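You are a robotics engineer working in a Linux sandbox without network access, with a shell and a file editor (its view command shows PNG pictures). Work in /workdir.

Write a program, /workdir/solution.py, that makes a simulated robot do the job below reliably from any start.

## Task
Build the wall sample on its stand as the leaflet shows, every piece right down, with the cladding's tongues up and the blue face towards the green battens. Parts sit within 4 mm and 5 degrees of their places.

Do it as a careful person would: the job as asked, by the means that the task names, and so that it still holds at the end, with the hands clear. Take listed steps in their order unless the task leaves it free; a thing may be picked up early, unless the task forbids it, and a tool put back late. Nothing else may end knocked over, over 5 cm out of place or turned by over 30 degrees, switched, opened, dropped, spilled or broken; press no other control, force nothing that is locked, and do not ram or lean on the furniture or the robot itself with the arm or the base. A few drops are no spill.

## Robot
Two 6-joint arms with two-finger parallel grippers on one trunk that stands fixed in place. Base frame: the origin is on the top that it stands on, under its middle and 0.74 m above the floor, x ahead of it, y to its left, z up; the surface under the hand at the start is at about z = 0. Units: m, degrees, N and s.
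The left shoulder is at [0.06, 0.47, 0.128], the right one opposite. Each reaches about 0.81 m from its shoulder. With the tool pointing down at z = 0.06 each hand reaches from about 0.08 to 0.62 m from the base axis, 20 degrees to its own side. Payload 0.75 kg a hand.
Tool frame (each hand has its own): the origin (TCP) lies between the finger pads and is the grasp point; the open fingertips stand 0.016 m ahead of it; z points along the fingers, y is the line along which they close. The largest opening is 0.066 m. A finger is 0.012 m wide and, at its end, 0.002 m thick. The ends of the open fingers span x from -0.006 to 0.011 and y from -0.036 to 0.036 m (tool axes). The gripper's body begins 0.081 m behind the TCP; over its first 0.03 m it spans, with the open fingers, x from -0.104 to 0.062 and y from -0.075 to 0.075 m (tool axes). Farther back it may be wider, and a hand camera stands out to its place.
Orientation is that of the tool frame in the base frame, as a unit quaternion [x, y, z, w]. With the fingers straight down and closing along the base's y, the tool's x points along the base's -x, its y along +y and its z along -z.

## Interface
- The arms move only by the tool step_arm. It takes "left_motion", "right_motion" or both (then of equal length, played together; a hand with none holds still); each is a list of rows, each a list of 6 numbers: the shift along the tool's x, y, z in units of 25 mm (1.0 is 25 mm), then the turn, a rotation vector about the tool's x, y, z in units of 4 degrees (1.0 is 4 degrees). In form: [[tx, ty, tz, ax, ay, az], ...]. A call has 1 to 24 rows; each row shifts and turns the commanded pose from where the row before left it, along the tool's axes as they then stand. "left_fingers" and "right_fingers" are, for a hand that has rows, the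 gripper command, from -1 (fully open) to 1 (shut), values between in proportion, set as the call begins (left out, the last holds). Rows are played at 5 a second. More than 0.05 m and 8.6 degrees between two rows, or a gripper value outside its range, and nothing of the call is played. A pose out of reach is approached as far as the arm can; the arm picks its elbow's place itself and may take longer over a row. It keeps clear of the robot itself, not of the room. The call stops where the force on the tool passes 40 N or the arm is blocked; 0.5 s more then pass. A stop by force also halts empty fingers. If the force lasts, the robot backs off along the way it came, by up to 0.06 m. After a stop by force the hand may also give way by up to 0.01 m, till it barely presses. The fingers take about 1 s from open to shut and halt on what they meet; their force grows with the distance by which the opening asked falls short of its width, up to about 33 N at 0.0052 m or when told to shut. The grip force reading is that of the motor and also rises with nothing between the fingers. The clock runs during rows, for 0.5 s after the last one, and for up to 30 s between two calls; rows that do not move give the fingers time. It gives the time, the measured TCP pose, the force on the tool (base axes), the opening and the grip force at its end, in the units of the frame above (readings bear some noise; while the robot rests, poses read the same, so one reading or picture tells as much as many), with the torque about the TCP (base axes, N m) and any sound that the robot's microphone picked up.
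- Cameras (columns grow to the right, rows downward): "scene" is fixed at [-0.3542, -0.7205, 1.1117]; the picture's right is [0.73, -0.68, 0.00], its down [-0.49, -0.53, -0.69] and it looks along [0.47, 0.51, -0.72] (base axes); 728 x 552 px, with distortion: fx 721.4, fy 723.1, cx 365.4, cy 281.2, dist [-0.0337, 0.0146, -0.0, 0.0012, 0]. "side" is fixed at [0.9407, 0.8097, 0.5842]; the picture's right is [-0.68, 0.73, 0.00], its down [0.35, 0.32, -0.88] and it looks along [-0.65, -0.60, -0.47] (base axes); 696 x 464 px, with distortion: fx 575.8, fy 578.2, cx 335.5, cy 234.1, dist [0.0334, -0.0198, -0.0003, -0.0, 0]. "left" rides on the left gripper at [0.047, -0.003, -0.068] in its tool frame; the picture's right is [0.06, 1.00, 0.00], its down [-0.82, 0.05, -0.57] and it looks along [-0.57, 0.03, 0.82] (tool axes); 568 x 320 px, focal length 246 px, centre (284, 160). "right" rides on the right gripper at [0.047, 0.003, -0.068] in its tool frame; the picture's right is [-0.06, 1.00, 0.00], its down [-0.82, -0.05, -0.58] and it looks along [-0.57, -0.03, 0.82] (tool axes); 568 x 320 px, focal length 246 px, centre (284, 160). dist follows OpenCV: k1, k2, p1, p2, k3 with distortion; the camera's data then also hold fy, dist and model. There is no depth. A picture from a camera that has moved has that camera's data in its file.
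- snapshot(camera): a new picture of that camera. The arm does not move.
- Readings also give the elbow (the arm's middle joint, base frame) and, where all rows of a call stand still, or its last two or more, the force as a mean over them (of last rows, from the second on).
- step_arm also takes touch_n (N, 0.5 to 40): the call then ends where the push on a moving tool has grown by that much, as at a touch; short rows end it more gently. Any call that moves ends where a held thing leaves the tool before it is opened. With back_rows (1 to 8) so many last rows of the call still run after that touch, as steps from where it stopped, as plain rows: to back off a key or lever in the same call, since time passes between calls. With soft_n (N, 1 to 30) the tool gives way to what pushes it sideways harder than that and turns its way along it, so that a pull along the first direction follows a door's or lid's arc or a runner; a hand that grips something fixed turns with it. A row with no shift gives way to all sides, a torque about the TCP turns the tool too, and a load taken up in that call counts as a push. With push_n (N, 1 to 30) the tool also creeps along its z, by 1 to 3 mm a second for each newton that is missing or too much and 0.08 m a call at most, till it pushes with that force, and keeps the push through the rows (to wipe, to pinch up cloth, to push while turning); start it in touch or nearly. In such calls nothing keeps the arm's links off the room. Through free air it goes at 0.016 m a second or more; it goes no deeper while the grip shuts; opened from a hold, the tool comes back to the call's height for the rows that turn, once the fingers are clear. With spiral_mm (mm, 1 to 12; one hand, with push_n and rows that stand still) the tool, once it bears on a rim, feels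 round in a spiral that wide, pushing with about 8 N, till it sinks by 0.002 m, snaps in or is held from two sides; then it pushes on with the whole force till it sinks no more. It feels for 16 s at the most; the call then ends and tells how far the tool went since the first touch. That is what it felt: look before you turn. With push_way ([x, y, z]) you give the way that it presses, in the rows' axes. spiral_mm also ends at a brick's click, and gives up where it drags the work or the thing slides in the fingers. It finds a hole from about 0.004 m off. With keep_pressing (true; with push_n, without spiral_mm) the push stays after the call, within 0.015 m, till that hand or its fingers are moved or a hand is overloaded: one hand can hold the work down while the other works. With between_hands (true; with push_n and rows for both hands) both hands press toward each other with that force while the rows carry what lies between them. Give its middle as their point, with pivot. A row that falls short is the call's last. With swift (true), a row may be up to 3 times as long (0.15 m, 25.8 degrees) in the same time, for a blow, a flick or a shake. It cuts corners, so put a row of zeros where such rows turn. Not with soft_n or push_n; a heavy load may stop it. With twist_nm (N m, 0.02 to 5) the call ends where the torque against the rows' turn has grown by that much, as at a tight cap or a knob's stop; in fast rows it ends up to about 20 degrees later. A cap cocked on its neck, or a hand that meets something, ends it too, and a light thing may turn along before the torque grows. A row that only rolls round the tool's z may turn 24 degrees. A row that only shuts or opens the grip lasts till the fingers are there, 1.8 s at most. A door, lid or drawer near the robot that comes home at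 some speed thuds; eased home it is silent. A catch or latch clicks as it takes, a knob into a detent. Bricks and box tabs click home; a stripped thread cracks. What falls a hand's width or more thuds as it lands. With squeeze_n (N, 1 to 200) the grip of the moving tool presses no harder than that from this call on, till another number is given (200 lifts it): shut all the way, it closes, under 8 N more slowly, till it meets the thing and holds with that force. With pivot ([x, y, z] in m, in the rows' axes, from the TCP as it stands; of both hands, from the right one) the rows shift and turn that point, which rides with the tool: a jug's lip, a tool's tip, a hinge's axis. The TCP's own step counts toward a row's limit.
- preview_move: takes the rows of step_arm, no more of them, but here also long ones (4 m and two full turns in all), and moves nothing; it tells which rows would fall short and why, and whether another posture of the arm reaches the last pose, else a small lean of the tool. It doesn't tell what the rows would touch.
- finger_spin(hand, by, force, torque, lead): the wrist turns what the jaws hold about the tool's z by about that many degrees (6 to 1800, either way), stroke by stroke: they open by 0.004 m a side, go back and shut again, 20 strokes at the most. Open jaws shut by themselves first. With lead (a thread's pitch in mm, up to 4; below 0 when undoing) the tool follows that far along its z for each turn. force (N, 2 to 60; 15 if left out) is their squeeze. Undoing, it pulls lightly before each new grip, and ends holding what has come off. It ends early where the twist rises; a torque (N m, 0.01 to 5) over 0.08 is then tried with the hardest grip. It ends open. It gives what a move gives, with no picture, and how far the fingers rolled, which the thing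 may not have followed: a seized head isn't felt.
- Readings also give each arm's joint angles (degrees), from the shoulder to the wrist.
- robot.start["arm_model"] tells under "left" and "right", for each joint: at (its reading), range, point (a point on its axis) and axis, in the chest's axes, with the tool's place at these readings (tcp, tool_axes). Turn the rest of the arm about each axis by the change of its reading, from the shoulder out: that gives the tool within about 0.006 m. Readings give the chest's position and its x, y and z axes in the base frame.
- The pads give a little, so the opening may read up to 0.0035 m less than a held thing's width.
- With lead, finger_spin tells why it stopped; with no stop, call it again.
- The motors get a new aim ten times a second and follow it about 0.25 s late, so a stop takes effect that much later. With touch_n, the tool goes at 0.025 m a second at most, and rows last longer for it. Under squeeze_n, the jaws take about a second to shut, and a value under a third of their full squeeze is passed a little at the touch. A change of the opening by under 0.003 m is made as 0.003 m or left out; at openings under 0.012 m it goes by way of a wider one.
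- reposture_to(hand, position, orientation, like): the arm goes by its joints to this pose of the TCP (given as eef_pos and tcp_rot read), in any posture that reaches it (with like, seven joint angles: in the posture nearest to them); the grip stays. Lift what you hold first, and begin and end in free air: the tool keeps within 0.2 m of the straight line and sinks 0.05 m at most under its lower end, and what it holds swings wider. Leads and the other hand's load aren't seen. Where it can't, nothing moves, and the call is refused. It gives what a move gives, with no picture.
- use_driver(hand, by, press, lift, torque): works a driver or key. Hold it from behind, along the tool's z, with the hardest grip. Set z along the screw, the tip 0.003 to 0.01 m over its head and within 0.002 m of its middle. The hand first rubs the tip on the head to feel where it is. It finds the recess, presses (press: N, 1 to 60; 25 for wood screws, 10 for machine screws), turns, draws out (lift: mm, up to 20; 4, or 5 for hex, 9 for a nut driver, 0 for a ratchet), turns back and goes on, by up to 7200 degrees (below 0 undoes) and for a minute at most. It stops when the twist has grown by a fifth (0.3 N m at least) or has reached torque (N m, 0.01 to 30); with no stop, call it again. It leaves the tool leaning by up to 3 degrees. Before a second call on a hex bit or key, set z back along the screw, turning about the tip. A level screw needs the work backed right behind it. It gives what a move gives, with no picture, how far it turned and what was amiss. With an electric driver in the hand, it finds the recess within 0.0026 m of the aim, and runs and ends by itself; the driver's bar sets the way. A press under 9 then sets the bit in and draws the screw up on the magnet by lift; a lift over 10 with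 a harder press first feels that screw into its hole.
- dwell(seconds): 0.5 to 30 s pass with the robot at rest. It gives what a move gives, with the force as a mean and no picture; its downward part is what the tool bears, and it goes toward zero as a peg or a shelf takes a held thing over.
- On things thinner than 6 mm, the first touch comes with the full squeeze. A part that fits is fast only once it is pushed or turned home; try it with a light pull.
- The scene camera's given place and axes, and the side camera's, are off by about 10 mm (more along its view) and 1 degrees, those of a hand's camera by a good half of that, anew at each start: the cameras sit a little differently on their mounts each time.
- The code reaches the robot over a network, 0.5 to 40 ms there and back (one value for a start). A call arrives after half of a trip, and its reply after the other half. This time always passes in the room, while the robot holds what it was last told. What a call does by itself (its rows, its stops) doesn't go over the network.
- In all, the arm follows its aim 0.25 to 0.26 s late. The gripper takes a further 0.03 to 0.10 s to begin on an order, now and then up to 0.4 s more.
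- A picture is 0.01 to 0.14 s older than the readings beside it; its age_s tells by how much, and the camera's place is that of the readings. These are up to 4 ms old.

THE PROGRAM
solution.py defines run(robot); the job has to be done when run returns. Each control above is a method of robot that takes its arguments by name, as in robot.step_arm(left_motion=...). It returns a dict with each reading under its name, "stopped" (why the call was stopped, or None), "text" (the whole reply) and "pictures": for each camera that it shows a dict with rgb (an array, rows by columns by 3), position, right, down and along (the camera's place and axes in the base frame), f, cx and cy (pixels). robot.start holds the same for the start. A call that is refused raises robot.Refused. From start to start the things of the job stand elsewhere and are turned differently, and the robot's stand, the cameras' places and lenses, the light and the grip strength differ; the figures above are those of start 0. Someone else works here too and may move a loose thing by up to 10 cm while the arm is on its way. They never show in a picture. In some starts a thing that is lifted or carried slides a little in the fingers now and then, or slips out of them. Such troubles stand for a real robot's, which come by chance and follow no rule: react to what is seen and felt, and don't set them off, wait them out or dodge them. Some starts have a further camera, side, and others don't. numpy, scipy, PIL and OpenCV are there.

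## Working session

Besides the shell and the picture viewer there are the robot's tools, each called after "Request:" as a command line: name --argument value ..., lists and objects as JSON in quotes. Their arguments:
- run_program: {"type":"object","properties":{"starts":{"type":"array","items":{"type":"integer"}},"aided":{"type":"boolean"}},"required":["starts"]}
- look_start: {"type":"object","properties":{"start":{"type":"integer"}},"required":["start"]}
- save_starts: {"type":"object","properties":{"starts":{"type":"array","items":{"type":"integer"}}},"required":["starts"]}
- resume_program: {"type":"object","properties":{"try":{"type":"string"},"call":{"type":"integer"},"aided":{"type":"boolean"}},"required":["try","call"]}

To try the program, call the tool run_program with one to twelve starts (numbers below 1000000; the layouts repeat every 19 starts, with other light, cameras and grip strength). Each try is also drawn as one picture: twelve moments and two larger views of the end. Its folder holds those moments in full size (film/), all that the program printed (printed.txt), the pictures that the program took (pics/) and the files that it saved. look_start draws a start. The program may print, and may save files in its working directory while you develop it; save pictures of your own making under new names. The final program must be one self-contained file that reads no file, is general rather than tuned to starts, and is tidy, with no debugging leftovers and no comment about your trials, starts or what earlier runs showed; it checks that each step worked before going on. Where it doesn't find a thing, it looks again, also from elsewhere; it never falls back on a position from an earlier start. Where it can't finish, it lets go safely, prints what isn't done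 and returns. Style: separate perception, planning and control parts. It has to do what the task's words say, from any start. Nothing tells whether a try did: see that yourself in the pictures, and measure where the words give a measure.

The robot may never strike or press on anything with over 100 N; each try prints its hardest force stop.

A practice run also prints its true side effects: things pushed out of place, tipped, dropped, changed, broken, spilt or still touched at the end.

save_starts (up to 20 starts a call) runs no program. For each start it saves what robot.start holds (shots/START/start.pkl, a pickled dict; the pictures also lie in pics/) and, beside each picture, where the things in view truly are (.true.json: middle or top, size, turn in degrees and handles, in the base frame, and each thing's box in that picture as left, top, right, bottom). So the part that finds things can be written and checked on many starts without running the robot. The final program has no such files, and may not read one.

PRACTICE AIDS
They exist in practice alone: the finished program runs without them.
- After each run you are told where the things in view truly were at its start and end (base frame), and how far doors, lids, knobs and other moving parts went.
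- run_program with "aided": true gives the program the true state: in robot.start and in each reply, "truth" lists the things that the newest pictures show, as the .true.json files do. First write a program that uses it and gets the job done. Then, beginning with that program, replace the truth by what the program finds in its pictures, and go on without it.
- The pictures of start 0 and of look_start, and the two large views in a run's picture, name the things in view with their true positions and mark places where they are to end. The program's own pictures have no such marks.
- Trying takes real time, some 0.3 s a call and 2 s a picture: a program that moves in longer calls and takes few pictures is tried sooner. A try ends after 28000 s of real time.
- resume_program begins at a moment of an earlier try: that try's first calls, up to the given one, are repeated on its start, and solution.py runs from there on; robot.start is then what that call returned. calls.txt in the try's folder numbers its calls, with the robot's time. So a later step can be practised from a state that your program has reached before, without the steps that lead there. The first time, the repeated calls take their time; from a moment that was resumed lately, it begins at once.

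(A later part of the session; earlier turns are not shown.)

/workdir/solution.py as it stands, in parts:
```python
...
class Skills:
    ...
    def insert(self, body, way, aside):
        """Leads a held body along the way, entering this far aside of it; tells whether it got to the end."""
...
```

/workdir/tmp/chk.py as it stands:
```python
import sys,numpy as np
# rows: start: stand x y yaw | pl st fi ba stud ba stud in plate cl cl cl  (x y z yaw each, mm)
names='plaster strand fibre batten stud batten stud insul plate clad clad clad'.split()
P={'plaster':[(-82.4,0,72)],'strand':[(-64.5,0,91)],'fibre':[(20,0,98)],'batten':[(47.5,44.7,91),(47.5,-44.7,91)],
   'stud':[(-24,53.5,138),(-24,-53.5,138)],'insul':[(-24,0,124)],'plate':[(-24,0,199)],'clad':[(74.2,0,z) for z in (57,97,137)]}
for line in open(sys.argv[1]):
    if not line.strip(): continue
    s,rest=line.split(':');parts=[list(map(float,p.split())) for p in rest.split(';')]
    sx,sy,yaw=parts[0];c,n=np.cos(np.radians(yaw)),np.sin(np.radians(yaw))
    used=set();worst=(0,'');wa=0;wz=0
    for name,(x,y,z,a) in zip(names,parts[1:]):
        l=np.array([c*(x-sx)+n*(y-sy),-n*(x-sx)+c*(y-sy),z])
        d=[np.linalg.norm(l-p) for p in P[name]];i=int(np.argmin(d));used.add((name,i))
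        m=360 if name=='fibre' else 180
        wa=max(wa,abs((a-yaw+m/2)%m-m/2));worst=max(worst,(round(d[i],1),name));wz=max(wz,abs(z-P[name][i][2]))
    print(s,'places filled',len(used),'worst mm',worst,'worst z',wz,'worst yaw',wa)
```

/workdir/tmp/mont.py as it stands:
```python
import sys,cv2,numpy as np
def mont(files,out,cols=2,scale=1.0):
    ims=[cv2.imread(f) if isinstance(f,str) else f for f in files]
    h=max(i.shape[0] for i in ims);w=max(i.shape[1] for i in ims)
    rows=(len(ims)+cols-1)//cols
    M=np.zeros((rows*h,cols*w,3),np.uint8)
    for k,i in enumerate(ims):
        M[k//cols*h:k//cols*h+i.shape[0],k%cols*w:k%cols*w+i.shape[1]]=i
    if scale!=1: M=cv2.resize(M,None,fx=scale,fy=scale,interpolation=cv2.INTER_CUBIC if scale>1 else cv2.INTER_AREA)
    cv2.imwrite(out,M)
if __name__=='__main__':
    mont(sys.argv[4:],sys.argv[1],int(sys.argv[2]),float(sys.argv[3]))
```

```bash
cd /workdir && cat > tmp/t028.txt <<'E'
139: 197 149 92; 200 66 72 -88; 199 85 91 92; 196 169 98 92; 150 195 91 92; 144 123 138 92; 240 198 91 92; 251 127 138 -89; 197 125 124 -88; 197 125 199 -88; 195 223 97 92; 194 223 137 92; 194 223 57 92
141: 320 17 82; 309 -65 72 82; 311 -47 91 -98; 322 37 98 82; 282 70 91 82; 264 0 138 -97; 371 58 91 -98; 370 -14 138 82; 318 -5 124 -98; 317 -7 199 83; 330 90 137 -98; 329 90 97 82; 330 90 57 82
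143: 275 47 -83; 265 130 72 97; 267 112 91 97; 278 28 98 -83; 326 6 91 97; 219 65 138 97; 237 -5 91 97; 325 78 138 -83; 272 71 124 97; 273 71 199 97; 285 -26 97 -83; 285 -26 57 -83; 285 -26 137 -83
144: 195 -86 -100; 210 -4 72 -100; 206 -23 91 80; 191 -106 98 -100; 230 -141 91 -100; 252 -72 138 -100; 142 -125 91 -100; 147 -53 138 80; 199 -62 124 80; 199 -63 199 80; 181 -160 97 80; 182 -160 137 -100; 181 -160 57 -100
145: 251 160 -94; 257 243 72 86; 255 224 91 86; 250 140 98 -94; 293 110 91 86; 199 188 138 -94; 203 116 91 -94; 306 180 138 -93; 252 183 124 -94; 253 184 199 -94; 246 86 57 -94; 247 86 137 -94; 246 86 97 -94
146: 314 -78 -90; 314 5 72 90; 314 -13 91 -90; 314 -98 98 -90; 359 -125 91 -90; 260 -55 138 -90; 270 -126 91 91; 368 -53 138 90; 314 -53 124 -90; 314 -54 199 91; 315 -152 97 90; 315 -152 137 -90; 315 -152 57 90
148: 287 142 91; 288 60 72 91; 288 77 91 91; 287 162 98 91; 242 189 91 91; 341 119 138 91; 331 190 91 -89; 234 117 138 90; 288 118 124 -89; 288 118 199 -89; 287 217 97 91; 287 217 57 91; 287 216 137 91
149: 196 -22 -76; 176 58 72 -76; 180 41 91 104; 201 -41 98 -76; 252 -57 91 104; 242 14 138 -76; 164 -79 91 104; 138 -12 138 104; 190 1 124 104; 191 1 199 -76; 214 -94 57 104; 215 -94 97 104; 215 -94 137 104
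150: 328 149 -157; 404 181 72 -157; 387 174 91 -157; 310 141 98 -157; 267 172 91 -157; 330 207 138 -157; 302 89 91 23; 371 109 138 23; 351 159 124 -157; 351 158 199 23; 260 119 97 23; 260 120 57 23; 259 120 137 23
152: 201 96 174; 283 87 72 -6; 265 89 91 -6; 181 97 98 174; 149 55 91 -6; 231 147 138 -6; 159 145 91 174; 220 40 138 -6; 225 94 124 174; 225 94 199 -6; 127 103 97 -6; 127 103 57 -6; 127 103 137 -6
153: 208 -44 87; 204 -127 72 87; 204 -109 91 -94; 209 -24 98 87; 166 6 91 -93; 154 -65 138 -94; 256 0 91 -93; 261 -71 138 -94; 207 -68 124 -93; 208 -69 199 -94; 213 30 97 87; 213 30 57 -93; 213 30 137 -93
166: 189 74 -4; 107 79 72 176; 125 78 91 176; 209 72 98 -4; 240 116 91 -4; 162 22 138 176; 233 26 91 176; 169 129 138 176; 165 75 124 -4; 165 76 199 176; 264 69 97 -4; 264 69 57 -4; 264 69 137 -4
E
python3 tmp/chk.py tmp/t028.txt
python3 - <<'E'
import sys,glob,os;sys.path.insert(0,'/workdir/tmp')
from mont import mont
S=[139,141,143,144,145,146,148,149,150,152,153,166]
def last(s,h): return sorted(glob.glob(f'/workdir/runs/028_start{s}/pics/*_{h}.png'),key=lambda f:int(os.path.basename(f).split('_')[0]))[-1]
for n,part in enumerate((S[:6],S[6:])):
    mont([last(s,h) for s in part for h in ('left','right')],f'/workdir/tmp/end028{"ab"[n]}.png',2,1.0)
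mont([sorted(glob.glob(f'/workdir/runs/028_start{s}/film/*.png'))[-1] for s in S],'/workdir/tmp/end028c.png',3,0.8)
E
for s in 139 141 143 144 145 146 148 149 150 152 153 166; do cmp solution.py runs/028_start$s/solution.py; done
```

```text
139 places filled 12 worst mm (np.float64(0.8), 'plate') worst z 0 worst yaw 1.0
141 places filled 12 worst mm (np.float64(2.2), 'insul') worst z 0 worst yaw 1.0
143 places filled 12 worst mm (np.float64(1.2), 'plaster') worst z 0 worst yaw 0
144 places filled 12 worst mm (np.float64(1.5), 'clad') worst z 0 worst yaw 0
145 places filled 12 worst mm (np.float64(1.2), 'insul') worst z 0 worst yaw 1.0
146 places filled 12 worst mm (np.float64(1.1), 'stud') worst z 0 worst yaw 1.0
148 places filled 12 worst mm (np.float64(1.5), 'clad') worst z 0 worst yaw 1.0
149 places filled 12 worst mm (np.float64(1.2), 'batten') worst z 0 worst yaw 0
150 places filled 12 worst mm (np.float64(1.1), 'insul') worst z 0 worst yaw 0
152 places filled 12 worst mm (np.float64(1.5), 'batten') worst z 0 worst yaw 0
153 places filled 12 worst mm (np.float64(1.6), 'plate') worst z 0 worst yaw 1.0
166 places filled 12 worst mm (np.float64(1.0), 'clad') worst z 0 worst yaw 0
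```

View /workdir/tmp/end028a.png

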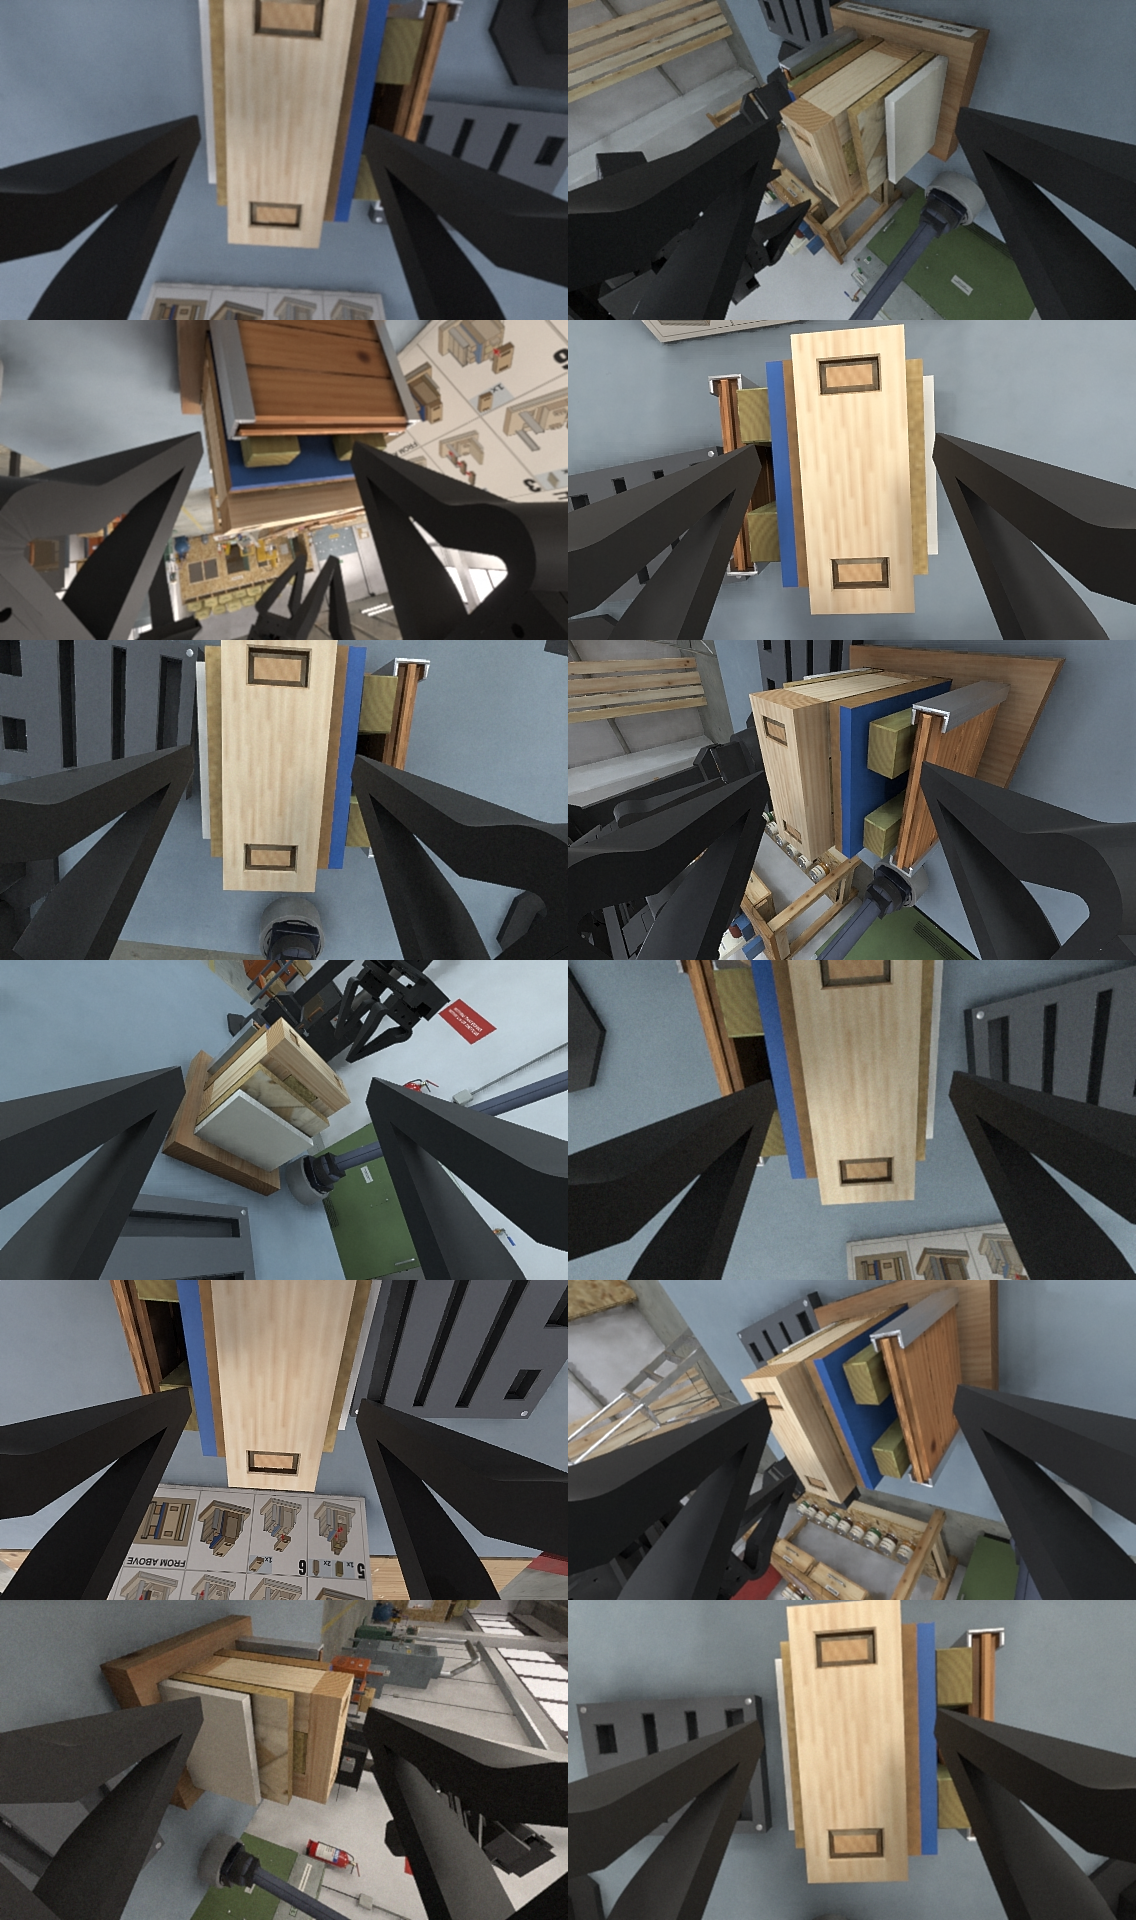

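View /workdir/tmp/end028b.png

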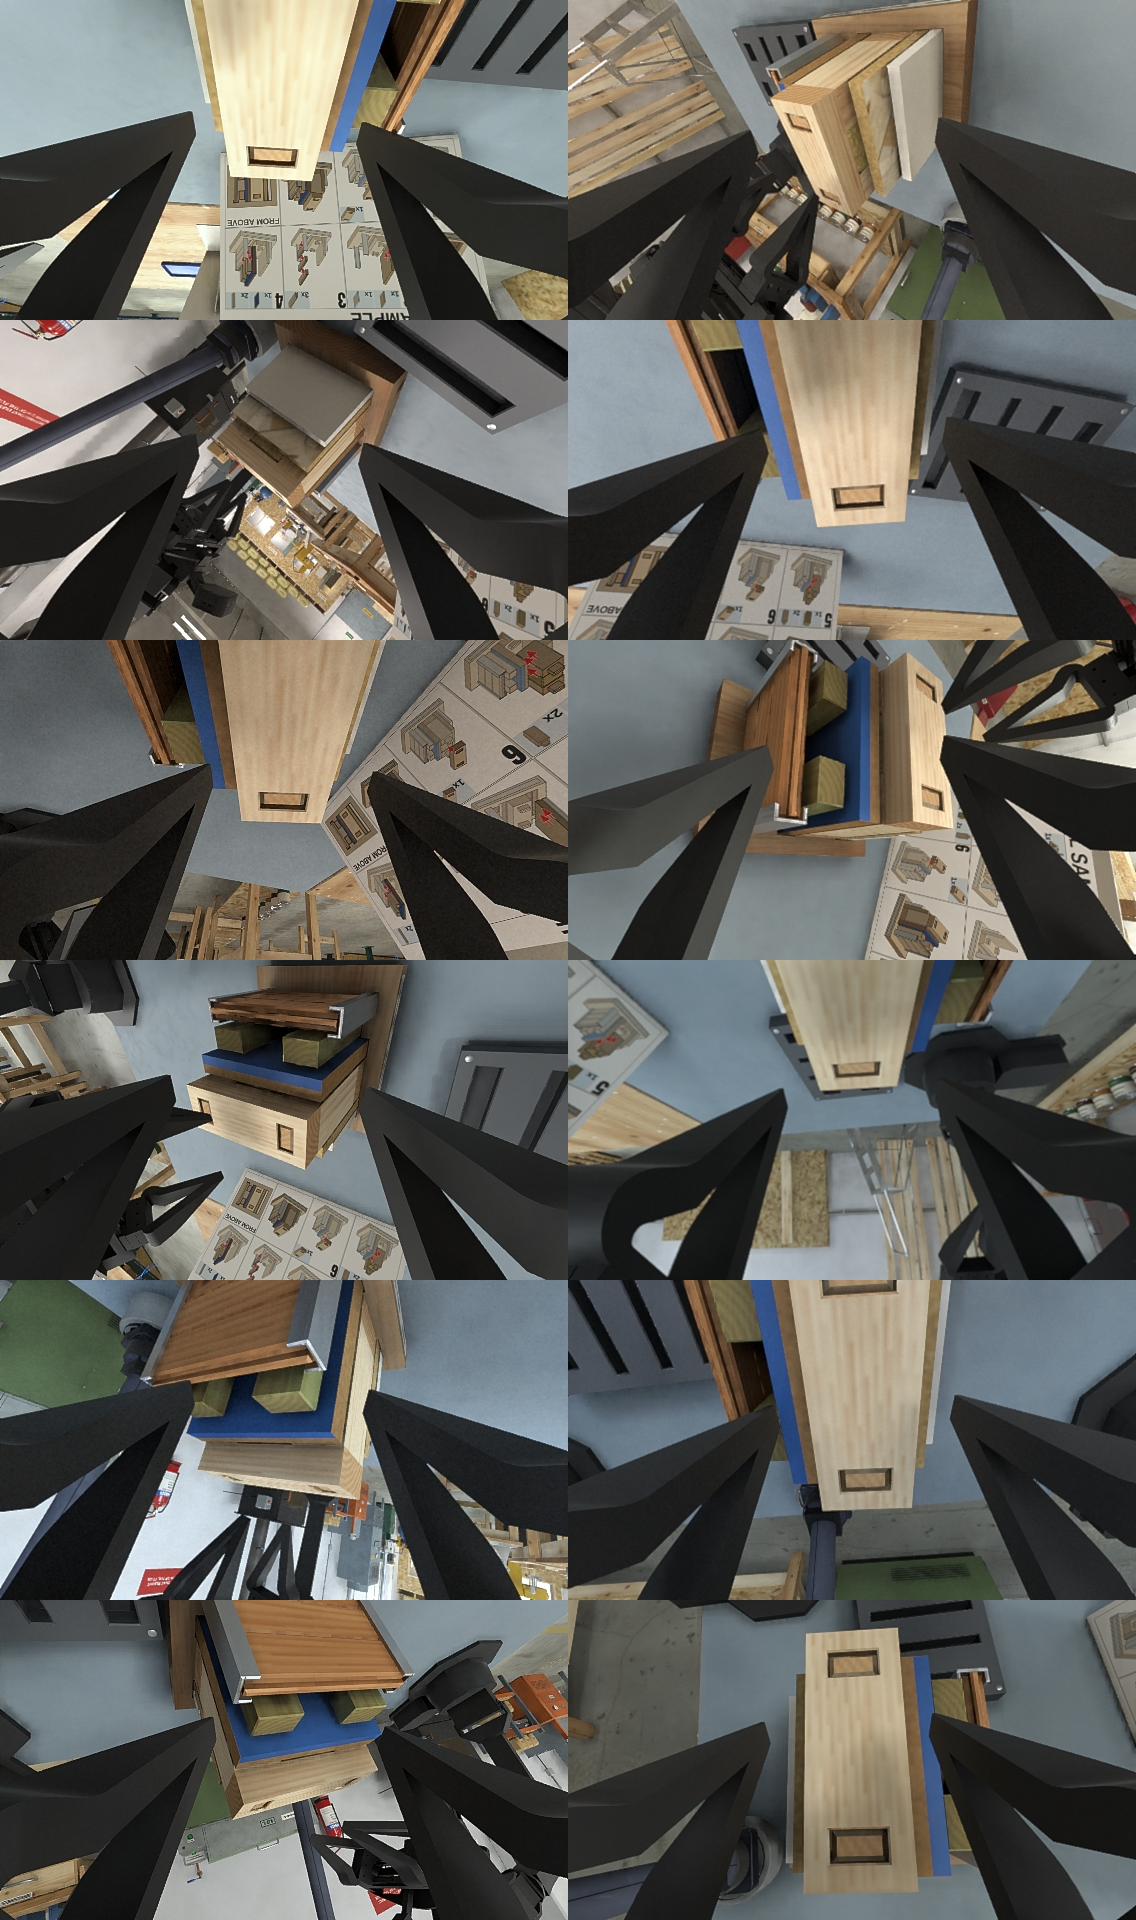

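View /workdir/tmp/end028c.png

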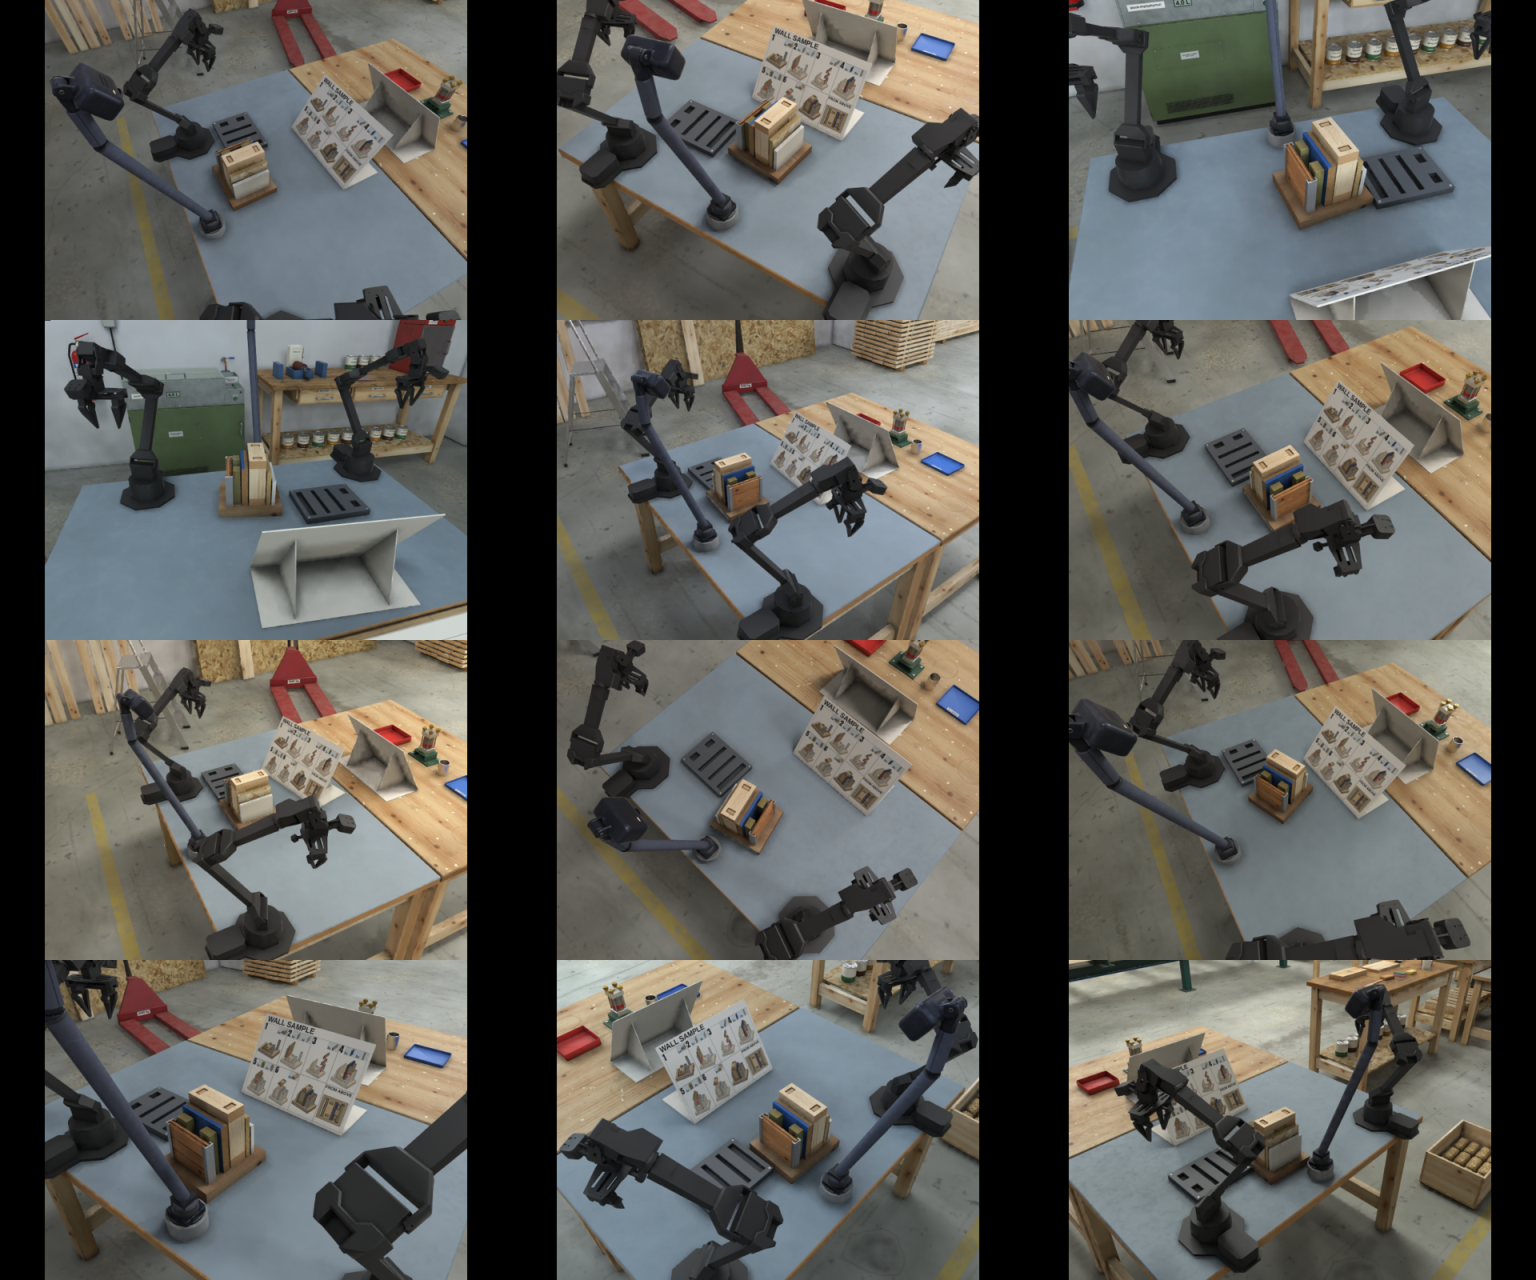

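Request:
run_program --starts '[154,155,157,170,175,180]'

```text
start 154: the program ran to its end; ended at 1366 s after 963 calls; force stops 0; side effects: none; picture: runs/029_start154/film.png
truly, at the start (base frame, m): sample stand middle [0.27, 0.135, 0.079], turned 168.0 degrees; plasterboard piece middle [0.285, 0.37, 0.066], turned -90.0 degrees; strand board piece middle [0.285, 0.42, 0.085], turned -90.0 degrees; fibre board piece middle [0.285, 0.31, 0.092], turned -90.0 degrees; treated batten middle [0.181, 0.578, 0.079], turned 36.0 degrees; tenoned stud middle [0.448, 0.066, 0.074], turned 107.0 degrees; treated batten middle [0.299, 0.591, 0.079], turned 32.0 degrees; tenoned stud middle [0.336, -0.264, 0.074], turned 89.0 degrees; insulation block middle [0.466, -0.174, 0.06], turned -141.0 degrees; top plate middle [0.089, -0.284, 0.015], turned 47.0 degrees; cladding board middle [0.199, -0.029, 0.023], turned -102.0 degrees; cladding board middle [0.377, -0.118, 0.023], turned -173.0 degrees; cladding board middle [0.194, -0.143, 0.023], turned -80.0 degrees
truly, at the end (base frame, m): sample stand middle [0.27, 0.134, 0.079], turned 168.0 degrees; plasterboard piece middle [0.351, 0.117, 0.072], turned -12.0 degrees; strand board piece middle [0.333, 0.121, 0.091], turned -12.0 degrees; fibre board piece middle [0.25, 0.138, 0.098], turned 168.0 degrees; treated batten middle [0.214, 0.1, 0.091], turned 168.0 degrees; tenoned stud middle [0.304, 0.182, 0.138], turned 168.0 degrees; treated batten middle [0.233, 0.188, 0.091], turned 168.0 degrees; tenoned stud middle [0.282, 0.077, 0.138], turned 168.0 degrees; insulation block middle [0.295, 0.13, 0.124], turned 168.0 degrees; top plate middle [0.294, 0.13, 0.199], turned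 -12.0 degrees; cladding board middle [0.197, 0.149, 0.057], turned -12.0 degrees; cladding board middle [0.197, 0.15, 0.097], turned -12.0 degrees; cladding board middle [0.197, 0.149, 0.137], turned 168.0 degrees
The wall sample is built.

start 155: the program ran to its end; ended at 1412 s after 1009 calls; force stops 0; side effects: none; picture: runs/029_start155/film.png
truly, at the start (base frame, m): sample stand middle [0.242, 0.025, 0.079], turned -93.0 degrees; plasterboard piece middle [0.285, 0.27, 0.066], turned -90.0 degrees; strand board piece middle [0.285, 0.33, 0.085], turned -90.0 degrees; fibre board piece middle [0.285, 0.21, 0.092], turned -90.0 degrees; treated batten middle [0.338, 0.477, 0.028], turned 90.0 degrees; tenoned stud middle [0.427, -0.184, 0.074], turned 90.0 degrees; treated batten middle [0.476, 0.257, 0.079], turned 22.0 degrees; tenoned stud middle [0.392, -0.276, 0.074], turned -118.0 degrees; insulation block middle [0.518, -0.423, 0.06], turned 142.0 degrees; top plate middle [0.269, -0.328, 0.015], turned 31.0 degrees; cladding board middle [0.259, -0.156, 0.023], turned -61.0 degrees; cladding board middle [0.074, -0.245, 0.023], turned -51.0 degrees; cladding board middle [0.401, -0.044, 0.023], turned 171.0 degrees; leaflet middle [0.618, 0.052, 0.133], turned -88.0 degrees
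truly, at the end (base frame, m): sample stand middle [0.242, 0.025, 0.079], turned -93.0 degrees; plasterboard piece middle [0.247, 0.108, 0.072], turned -93.0 degrees; strand board piece middle [0.246, 0.09, 0.091], turned 87.0 degrees; fibre board piece middle [0.241, 0.005, 0.098], turned -93.0 degrees; treated batten middle [0.285, -0.025, 0.091], turned 87.0 degrees; tenoned stud middle [0.297, 0.046, 0.138], turned 87.0 degrees; treated batten middle [0.195, -0.02, 0.091], turned -93.0 degrees; tenoned stud middle [0.19, 0.052, 0.138], turned -93.0 degrees; insulation block middle [0.244, 0.048, 0.124], turned -93.0 degrees; top plate middle [0.243, 0.05, 0.199], turned -93.0 degrees; cladding board middle [0.238, -0.049, 0.057], turned 87.0 degrees; cladding board middle [0.239, -0.049, 0.137], turned -93.0 degrees; cladding board middle [0.239, -0.049, 0.097], turned -93.0 degrees
The wall sample is built.

start 157: the program ran to its end; ended at 511 s after 276 calls; force stops 0; side effects: none; picture: runs/029_start157/film.png
truly, at the start (base frame, m): sample stand middle [0.232, 0.126, 0.079], turned -71.0 degrees; plasterboard piece middle [0.285, 0.37, 0.066], turned -90.0 degrees; strand board piece middle [0.285, 0.42, 0.085], turned -90.0 degrees; fibre board piece middle [0.285, 0.31, 0.092], turned -90.0 degrees; treated batten middle [0.32, 0.581, 0.079], turned -38.0 degrees; tenoned stud middle [0.423, 0.157, 0.074], turned 177.0 degrees; treated batten middle [0.505, 0.443, 0.079], turned -16.0 degrees; tenoned stud middle [0.417, -0.023, 0.074], turned 93.0 degrees; insulation block middle [0.516, -0.186, 0.06], turned -86.0 degrees; top plate middle [0.186, -0.285, 0.015], turned -152.0 degrees; cladding board middle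 [0.225, -0.053, 0.023], turned -90.0 degrees; cladding board middle [0.321, -0.098, 0.023], turned -86.0 degrees; cladding board middle [0.192, -0.143, 0.023], turned -85.0 degrees; leaflet middle [0.612, 0.161, 0.133], turned -104.0 degrees
truly, at the end (base frame, m): sample stand middle [0.232, 0.126, 0.079], turned -71.0 degrees; plasterboard piece middle [0.205, 0.204, 0.072], turned 109.0 degrees; strand board piece middle [0.285, 0.374, 0.068], turned -90.0 degrees; fibre board piece middle [0.286, 0.298, 0.093], turned -90.0 degrees; treated batten middle [0.32, 0.581, 0.079], turned -38.0 degrees; tenoned stud middle [0.423, 0.157, 0.074], turned 177.0 degrees; treated batten middle [0.505, 0.443, 0.079], turned -16.0 degrees; tenoned stud middle [0.417, -0.023, 0.074], turned 93.0 degrees; insulation block middle [0.516, -0.186, 0.06], turned -86.0 degrees; top plate middle [0.186, -0.285, 0.015], turned -152.0 degrees; cladding board middle [0.225, -0.053, 0.023], turned -90.0 degrees; cladding board middle [0.321, -0.098, 0.023], turned -86.0 degrees; cladding board middle [0.192, -0.143, 0.023], turned -85.0 degrees
Trying the strand board again: the left arm stopped: stopped in row 6 (left hand): the held thing left the tool; the commanded pose is now the measured one.
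Not done, as the strand board was not found. Still to be fitted: strand board, cladding board, cladding board, cladding board, batten, batten, fibre board, insulation block, stud, stud, top plate.

start 170: the program ran to its end; ended at 1294 s after 914 calls; force stops 0; side effects: none; picture: runs/029_start170/film.png
truly, at the start (base frame, m): sample stand middle [0.214, -0.058, 0.079], turned -7.0 degrees; plasterboard piece middle [0.285, 0.17, 0.066], turned -90.0 degrees; strand board piece middle [0.285, 0.23, 0.085], turned -90.0 degrees; fibre board piece middle [0.285, 0.11, 0.092], turned -90.0 degrees; treated batten middle [0.108, 0.323, 0.079], turned -104.0 degrees; tenoned stud middle [0.255, -0.23, 0.074], turned 90.0 degrees; treated batten middle [0.46, 0.286, 0.079], turned -119.0 degrees; tenoned stud middle [0.235, -0.409, 0.074], turned -176.0 degrees; insulation block middle [0.334, -0.421, 0.06], turned 112.0 degrees; top plate middle [0.23, -0.59, 0.015], turned -29.0 degrees; cladding board middle [0.479, -0.295, 0.023], turned -8.0 degrees; cladding board middle [0.416, -0.005, 0.023], turned 177.0 degrees; cladding board middle [0.357, -0.332, 0.023], turned 78.0 degrees; leaflet middle [0.659, -0.027, 0.133], turned -91.0 degrees
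truly, at the end (base frame, m): sample stand middle [0.214, -0.058, 0.079], turned -7.0 degrees; plasterboard piece middle [0.132, -0.048, 0.072], turned 173.0 degrees; strand board piece middle [0.15, -0.05, 0.091], turned 173.0 degrees; fibre board piece middle [0.234, -0.06, 0.098], turned -7.0 degrees; treated batten middle [0.267, -0.018, 0.091], turned -7.0 degrees; tenoned stud middle [0.184, -0.108, 0.138], turned 173.0 degrees; treated batten middle [0.256, -0.108, 0.091], turned -6.0 degrees; tenoned stud middle [0.197, -0.002, 0.138], turned -7.0 degrees; insulation block middle [0.191, -0.055, 0.124], turned 173.0 degrees; top plate middle [0.191, -0.055, 0.199], turned -7.0 degrees; cladding board middle [0.288, -0.066, 0.057], turned -7.0 degrees; cladding board middle [0.289, -0.066, 0.097], turned 173.0 degrees; cladding board middle [0.289, -0.066, 0.137], turned -7.0 degrees
The wall sample is built.

start 175: the program ran to its end; ended at 1315 s after 931 calls; force stops 0; side effects: none; picture: runs/029_start175/film.png
truly, at the start (base frame, m): sample stand middle [0.233, -0.078, 0.079], turned -105.0 degrees; plasterboard piece middle [0.285, 0.17, 0.066], turned -90.0 degrees; strand board piece middle [0.285, 0.23, 0.085], turned -90.0 degrees; fibre board piece middle [0.285, 0.11, 0.092], turned -90.0 degrees; treated batten middle [0.24, 0.295, 0.085], turned -90.0 degrees; tenoned stud middle [0.492, -0.184, 0.074], turned -62.0 degrees; treated batten middle [0.508, 0.227, 0.079], turned 56.0 degrees; tenoned stud middle [0.507, -0.349, 0.074], turned -66.0 degrees; insulation block middle [0.124, -0.274, 0.06], turned -116.0 degrees; top plate middle [0.219, -0.528, 0.015], turned -10.0 degrees; cladding board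 middle [0.349, -0.279, 0.023], turned -82.0 degrees; cladding board middle [0.348, -0.456, 0.023], turned -16.0 degrees; cladding board middle [0.322, -0.338, 0.023], turned -92.0 degrees; leaflet middle [0.662, -0.063, 0.133], turned -91.0 degrees
truly, at the end (base frame, m): sample stand middle [0.234, -0.078, 0.079], turned -105.0 degrees; plasterboard piece middle [0.255, 0.002, 0.072], turned 75.0 degrees; strand board piece middle [0.251, -0.016, 0.091], turned 75.0 degrees; fibre board piece middle [0.228, -0.098, 0.098], turned -105.0 degrees; treated batten middle [0.178, -0.112, 0.091], turned -105.0 degrees; tenoned stud middle [0.188, -0.041, 0.138], turned 75.0 degrees; treated batten middle [0.265, -0.136, 0.091], turned -105.0 degrees; tenoned stud middle [0.291, -0.069, 0.138], turned 75.0 degrees; insulation block middle [0.239, -0.056, 0.124], turned -105.0 degrees; top plate middle [0.239, -0.056, 0.199], turned 75.0 degrees; cladding board middle [0.214, -0.15, 0.057], turned 75.0 degrees; cladding board middle [0.215, -0.15, 0.137], turned -105.0 degrees; cladding board middle [0.214, -0.15, 0.097], turned -105.0 degrees
Trying the cladding board again: the right arm stopped: stopped in row 5 (right hand): the held thing left the tool; the commanded pose is now the measured one.
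The wall sample is built.

start 180: the program ran to its end; ended at 1412 s after 950 calls; force stops 0; side effects: none; picture: runs/029_start180/film.png
truly, at the start (base frame, m): sample stand middle [0.253, 0.017, 0.079], turned -81.0 degrees; plasterboard piece middle [0.285, 0.27, 0.066], turned -90.0 degrees; strand board piece middle [0.285, 0.33, 0.085], turned -90.0 degrees; fibre board piece middle [0.285, 0.21, 0.092], turned -90.0 degrees; treated batten middle [0.301, 0.528, 0.079], turned -13.0 degrees; tenoned stud middle [0.491, 0.044, 0.074], turned 16.0 degrees; treated batten middle [0.51, 0.223, 0.079], turned -79.0 degrees; tenoned stud middle [0.143, -0.295, 0.074], turned 121.0 degrees; insulation block middle [0.359, -0.45, 0.06], turned -32.0 degrees; top plate middle [0.445, -0.196, 0.015], turned -66.0 degrees; cladding board middle [0.249, -0.16, 0.023], turned -104.0 degrees; cladding board middle [0.435, -0.316, 0.023], turned 81.0 degrees; cladding board middle [0.213, -0.488, 0.023], turned -14.0 degrees; leaflet middle [0.662, 0.029, 0.133], turned -90.0 degrees
truly, at the end (base frame, m): sample stand middle [0.253, 0.017, 0.079], turned -81.0 degrees; plasterboard piece middle [0.24, 0.098, 0.072], turned -81.0 degrees; strand board piece middle [0.243, 0.08, 0.091], turned 99.0 degrees; fibre board piece middle [0.257, -0.003, 0.098], turned -81.0 degrees; treated batten middle [0.305, -0.023, 0.091], turned -81.0 degrees; tenoned stud middle [0.196, 0.032, 0.138], turned -81.0 degrees; treated batten middle [0.216, -0.037, 0.091], turned -81.0 degrees; tenoned stud middle [0.302, 0.049, 0.138], turned 99.0 degrees; insulation block middle [0.249, 0.04, 0.124], turned 99.0 degrees; top plate middle [0.249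, 0.04, 0.199], turned -81.0 degrees; cladding board middle [0.265, -0.057, 0.097], turned 99.0 degrees; cladding board middle [0.265, -0.056, 0.057], turned 99.0 degrees; cladding board middle [0.265, -0.056, 0.137], turned -81.0 degrees
Trying the top plate again: it is not where it was.
The wall sample is built.
```

```bash
cd /workdir; ls runs/029_start157/film; ls runs/029_start157/pics | grep png | tr '\n' ' '; sed -n '140,200p' runs/029_start157/calls.txt | cut -c1-150
```

```text
00_0s.png
01_25s.png
02_45s.png
03_73s.png
04_98s.png
05_152s.png
06_189s.png
07_226s.png
08_282s.png
09_354s.png
10_425s.png
11_511s.png
000_left.png 000_right.png 000_scene.png 000_side.png 008_left.png 012_left.png 014_left.png 017_left.png 019_left.png 022_left.png 024_left.png 027_left.png 029_left.png 031_left.png 034_left.png 036_left.png 039_left.png 041_left.png 045_right.png 049_right.png 051_right.png 054_right.png 056_right.png 059_right.png 061_right.png 064_right.png 066_right.png 068_right.png 071_right.png 073_right.png 076_right.png 078_right.png 084_left.png 087_left.png 091_left.png 096_left.png 102_right.png 105_left.png 106_right.png 108_left.png 109_right.png 116_left.png 117_right.png 120_right.png 123_right.png 126_right.png 130_right.png 133_right.png 137_left.png 138_right.png 144_left.png 146_left.png 151_left.png 159_left.png 160_right.png 164_left.png 168_left.png 170_left.png 172_left.png 175_left.png 177_left.png 179_left.png 182_left.png 185_left.png 187_left.png 189_left.png 192_left.png 194_left.png 196_left.png 198_left.png 200_left.png 202_left.png 205_left.png 207_left.png 209_left.png 211_left.png 215_right.png 218_right.png 220_right.png 222_right.png 225_right.png 227_right.png 229_right.png 231_right.png 233_right.png 235_right.png 237_right.png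 240_right.png 242_right.png 244_right.png 249_left.png 253_left.png 256_left.png 258_left.png 260_left.png 262_left.png 264_left.png 266_left.png 268_left.png 270_left.png 273_left.png 275_left.png 277_left.png 279_left.png 283_right.png 288_right.png 290_right.png 292_right.png 294_right.png 296_right.png 298_right.png 300_right.png 303_right.png 305_right.png 307_right.png 309_right.png 311_right.png 313_right.png 140 239.3 s step_arm
141 241.6 s step_arm
142 241.6 s snapshot
143 243.9 s step_arm
144 243.9 s snapshot
145 247.3 s step_arm
146 247.3 s snapshot
147 252.7 s step_arm
148 252.7 s snapshot
149 254.7 s step_arm
150 254.7 s snapshot
151 257.0 s step_arm
152 257.0 s snapshot
153 267.3 s step_arm
154 267.3 s snapshot
155 272.7 s step_arm
156 275.0 s step_arm
157 275.0 s snapshot
158 277.6 s step_arm
159 277.6 s snapshot
160 279.5 s step_arm
161 279.5 s snapshot
162 282.2 s step_arm
163 282.2 s snapshot
164 285.1 s step_arm
165 285.1 s snapshot
166 287.9 s step_arm
167 287.9 s snapshot
168 292.5 s step_arm
169 292.5 s snapshot
170 294.4 s step_arm
171 294.4 s snapshot
172 297.0 s step_arm
173 297.0 s snapshot
174 299.4 s step_arm
175 299.4 s snapshot
176 301.7 s step_arm
177 301.7 s snapshot
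178 304.5 s step_arm
179 304.5 s snapshot
180 306.8 s step_arm
181 306.9 s snapshot
182 310.6 s step_arm
183 316.0 s step_arm
184 316.0 s snapshot
185 321.4 s step_arm
186 326.1 s step_arm
187 326.1 s snapshot
188 329.2 s step_arm
189 329.2 s snapshot
190 331.6 s step_arm
191 331.6 s snapshot
192 334.1 s step_arm
193 334.1 s snapshot
194 337.1 s step_arm
195 337.1 s snapshot
196 340.1 s step_arm
197 340.1 s snapshot
198 344.7 s step_arm
199 344.7 s snapshot
200 346.6 s step_arm
```

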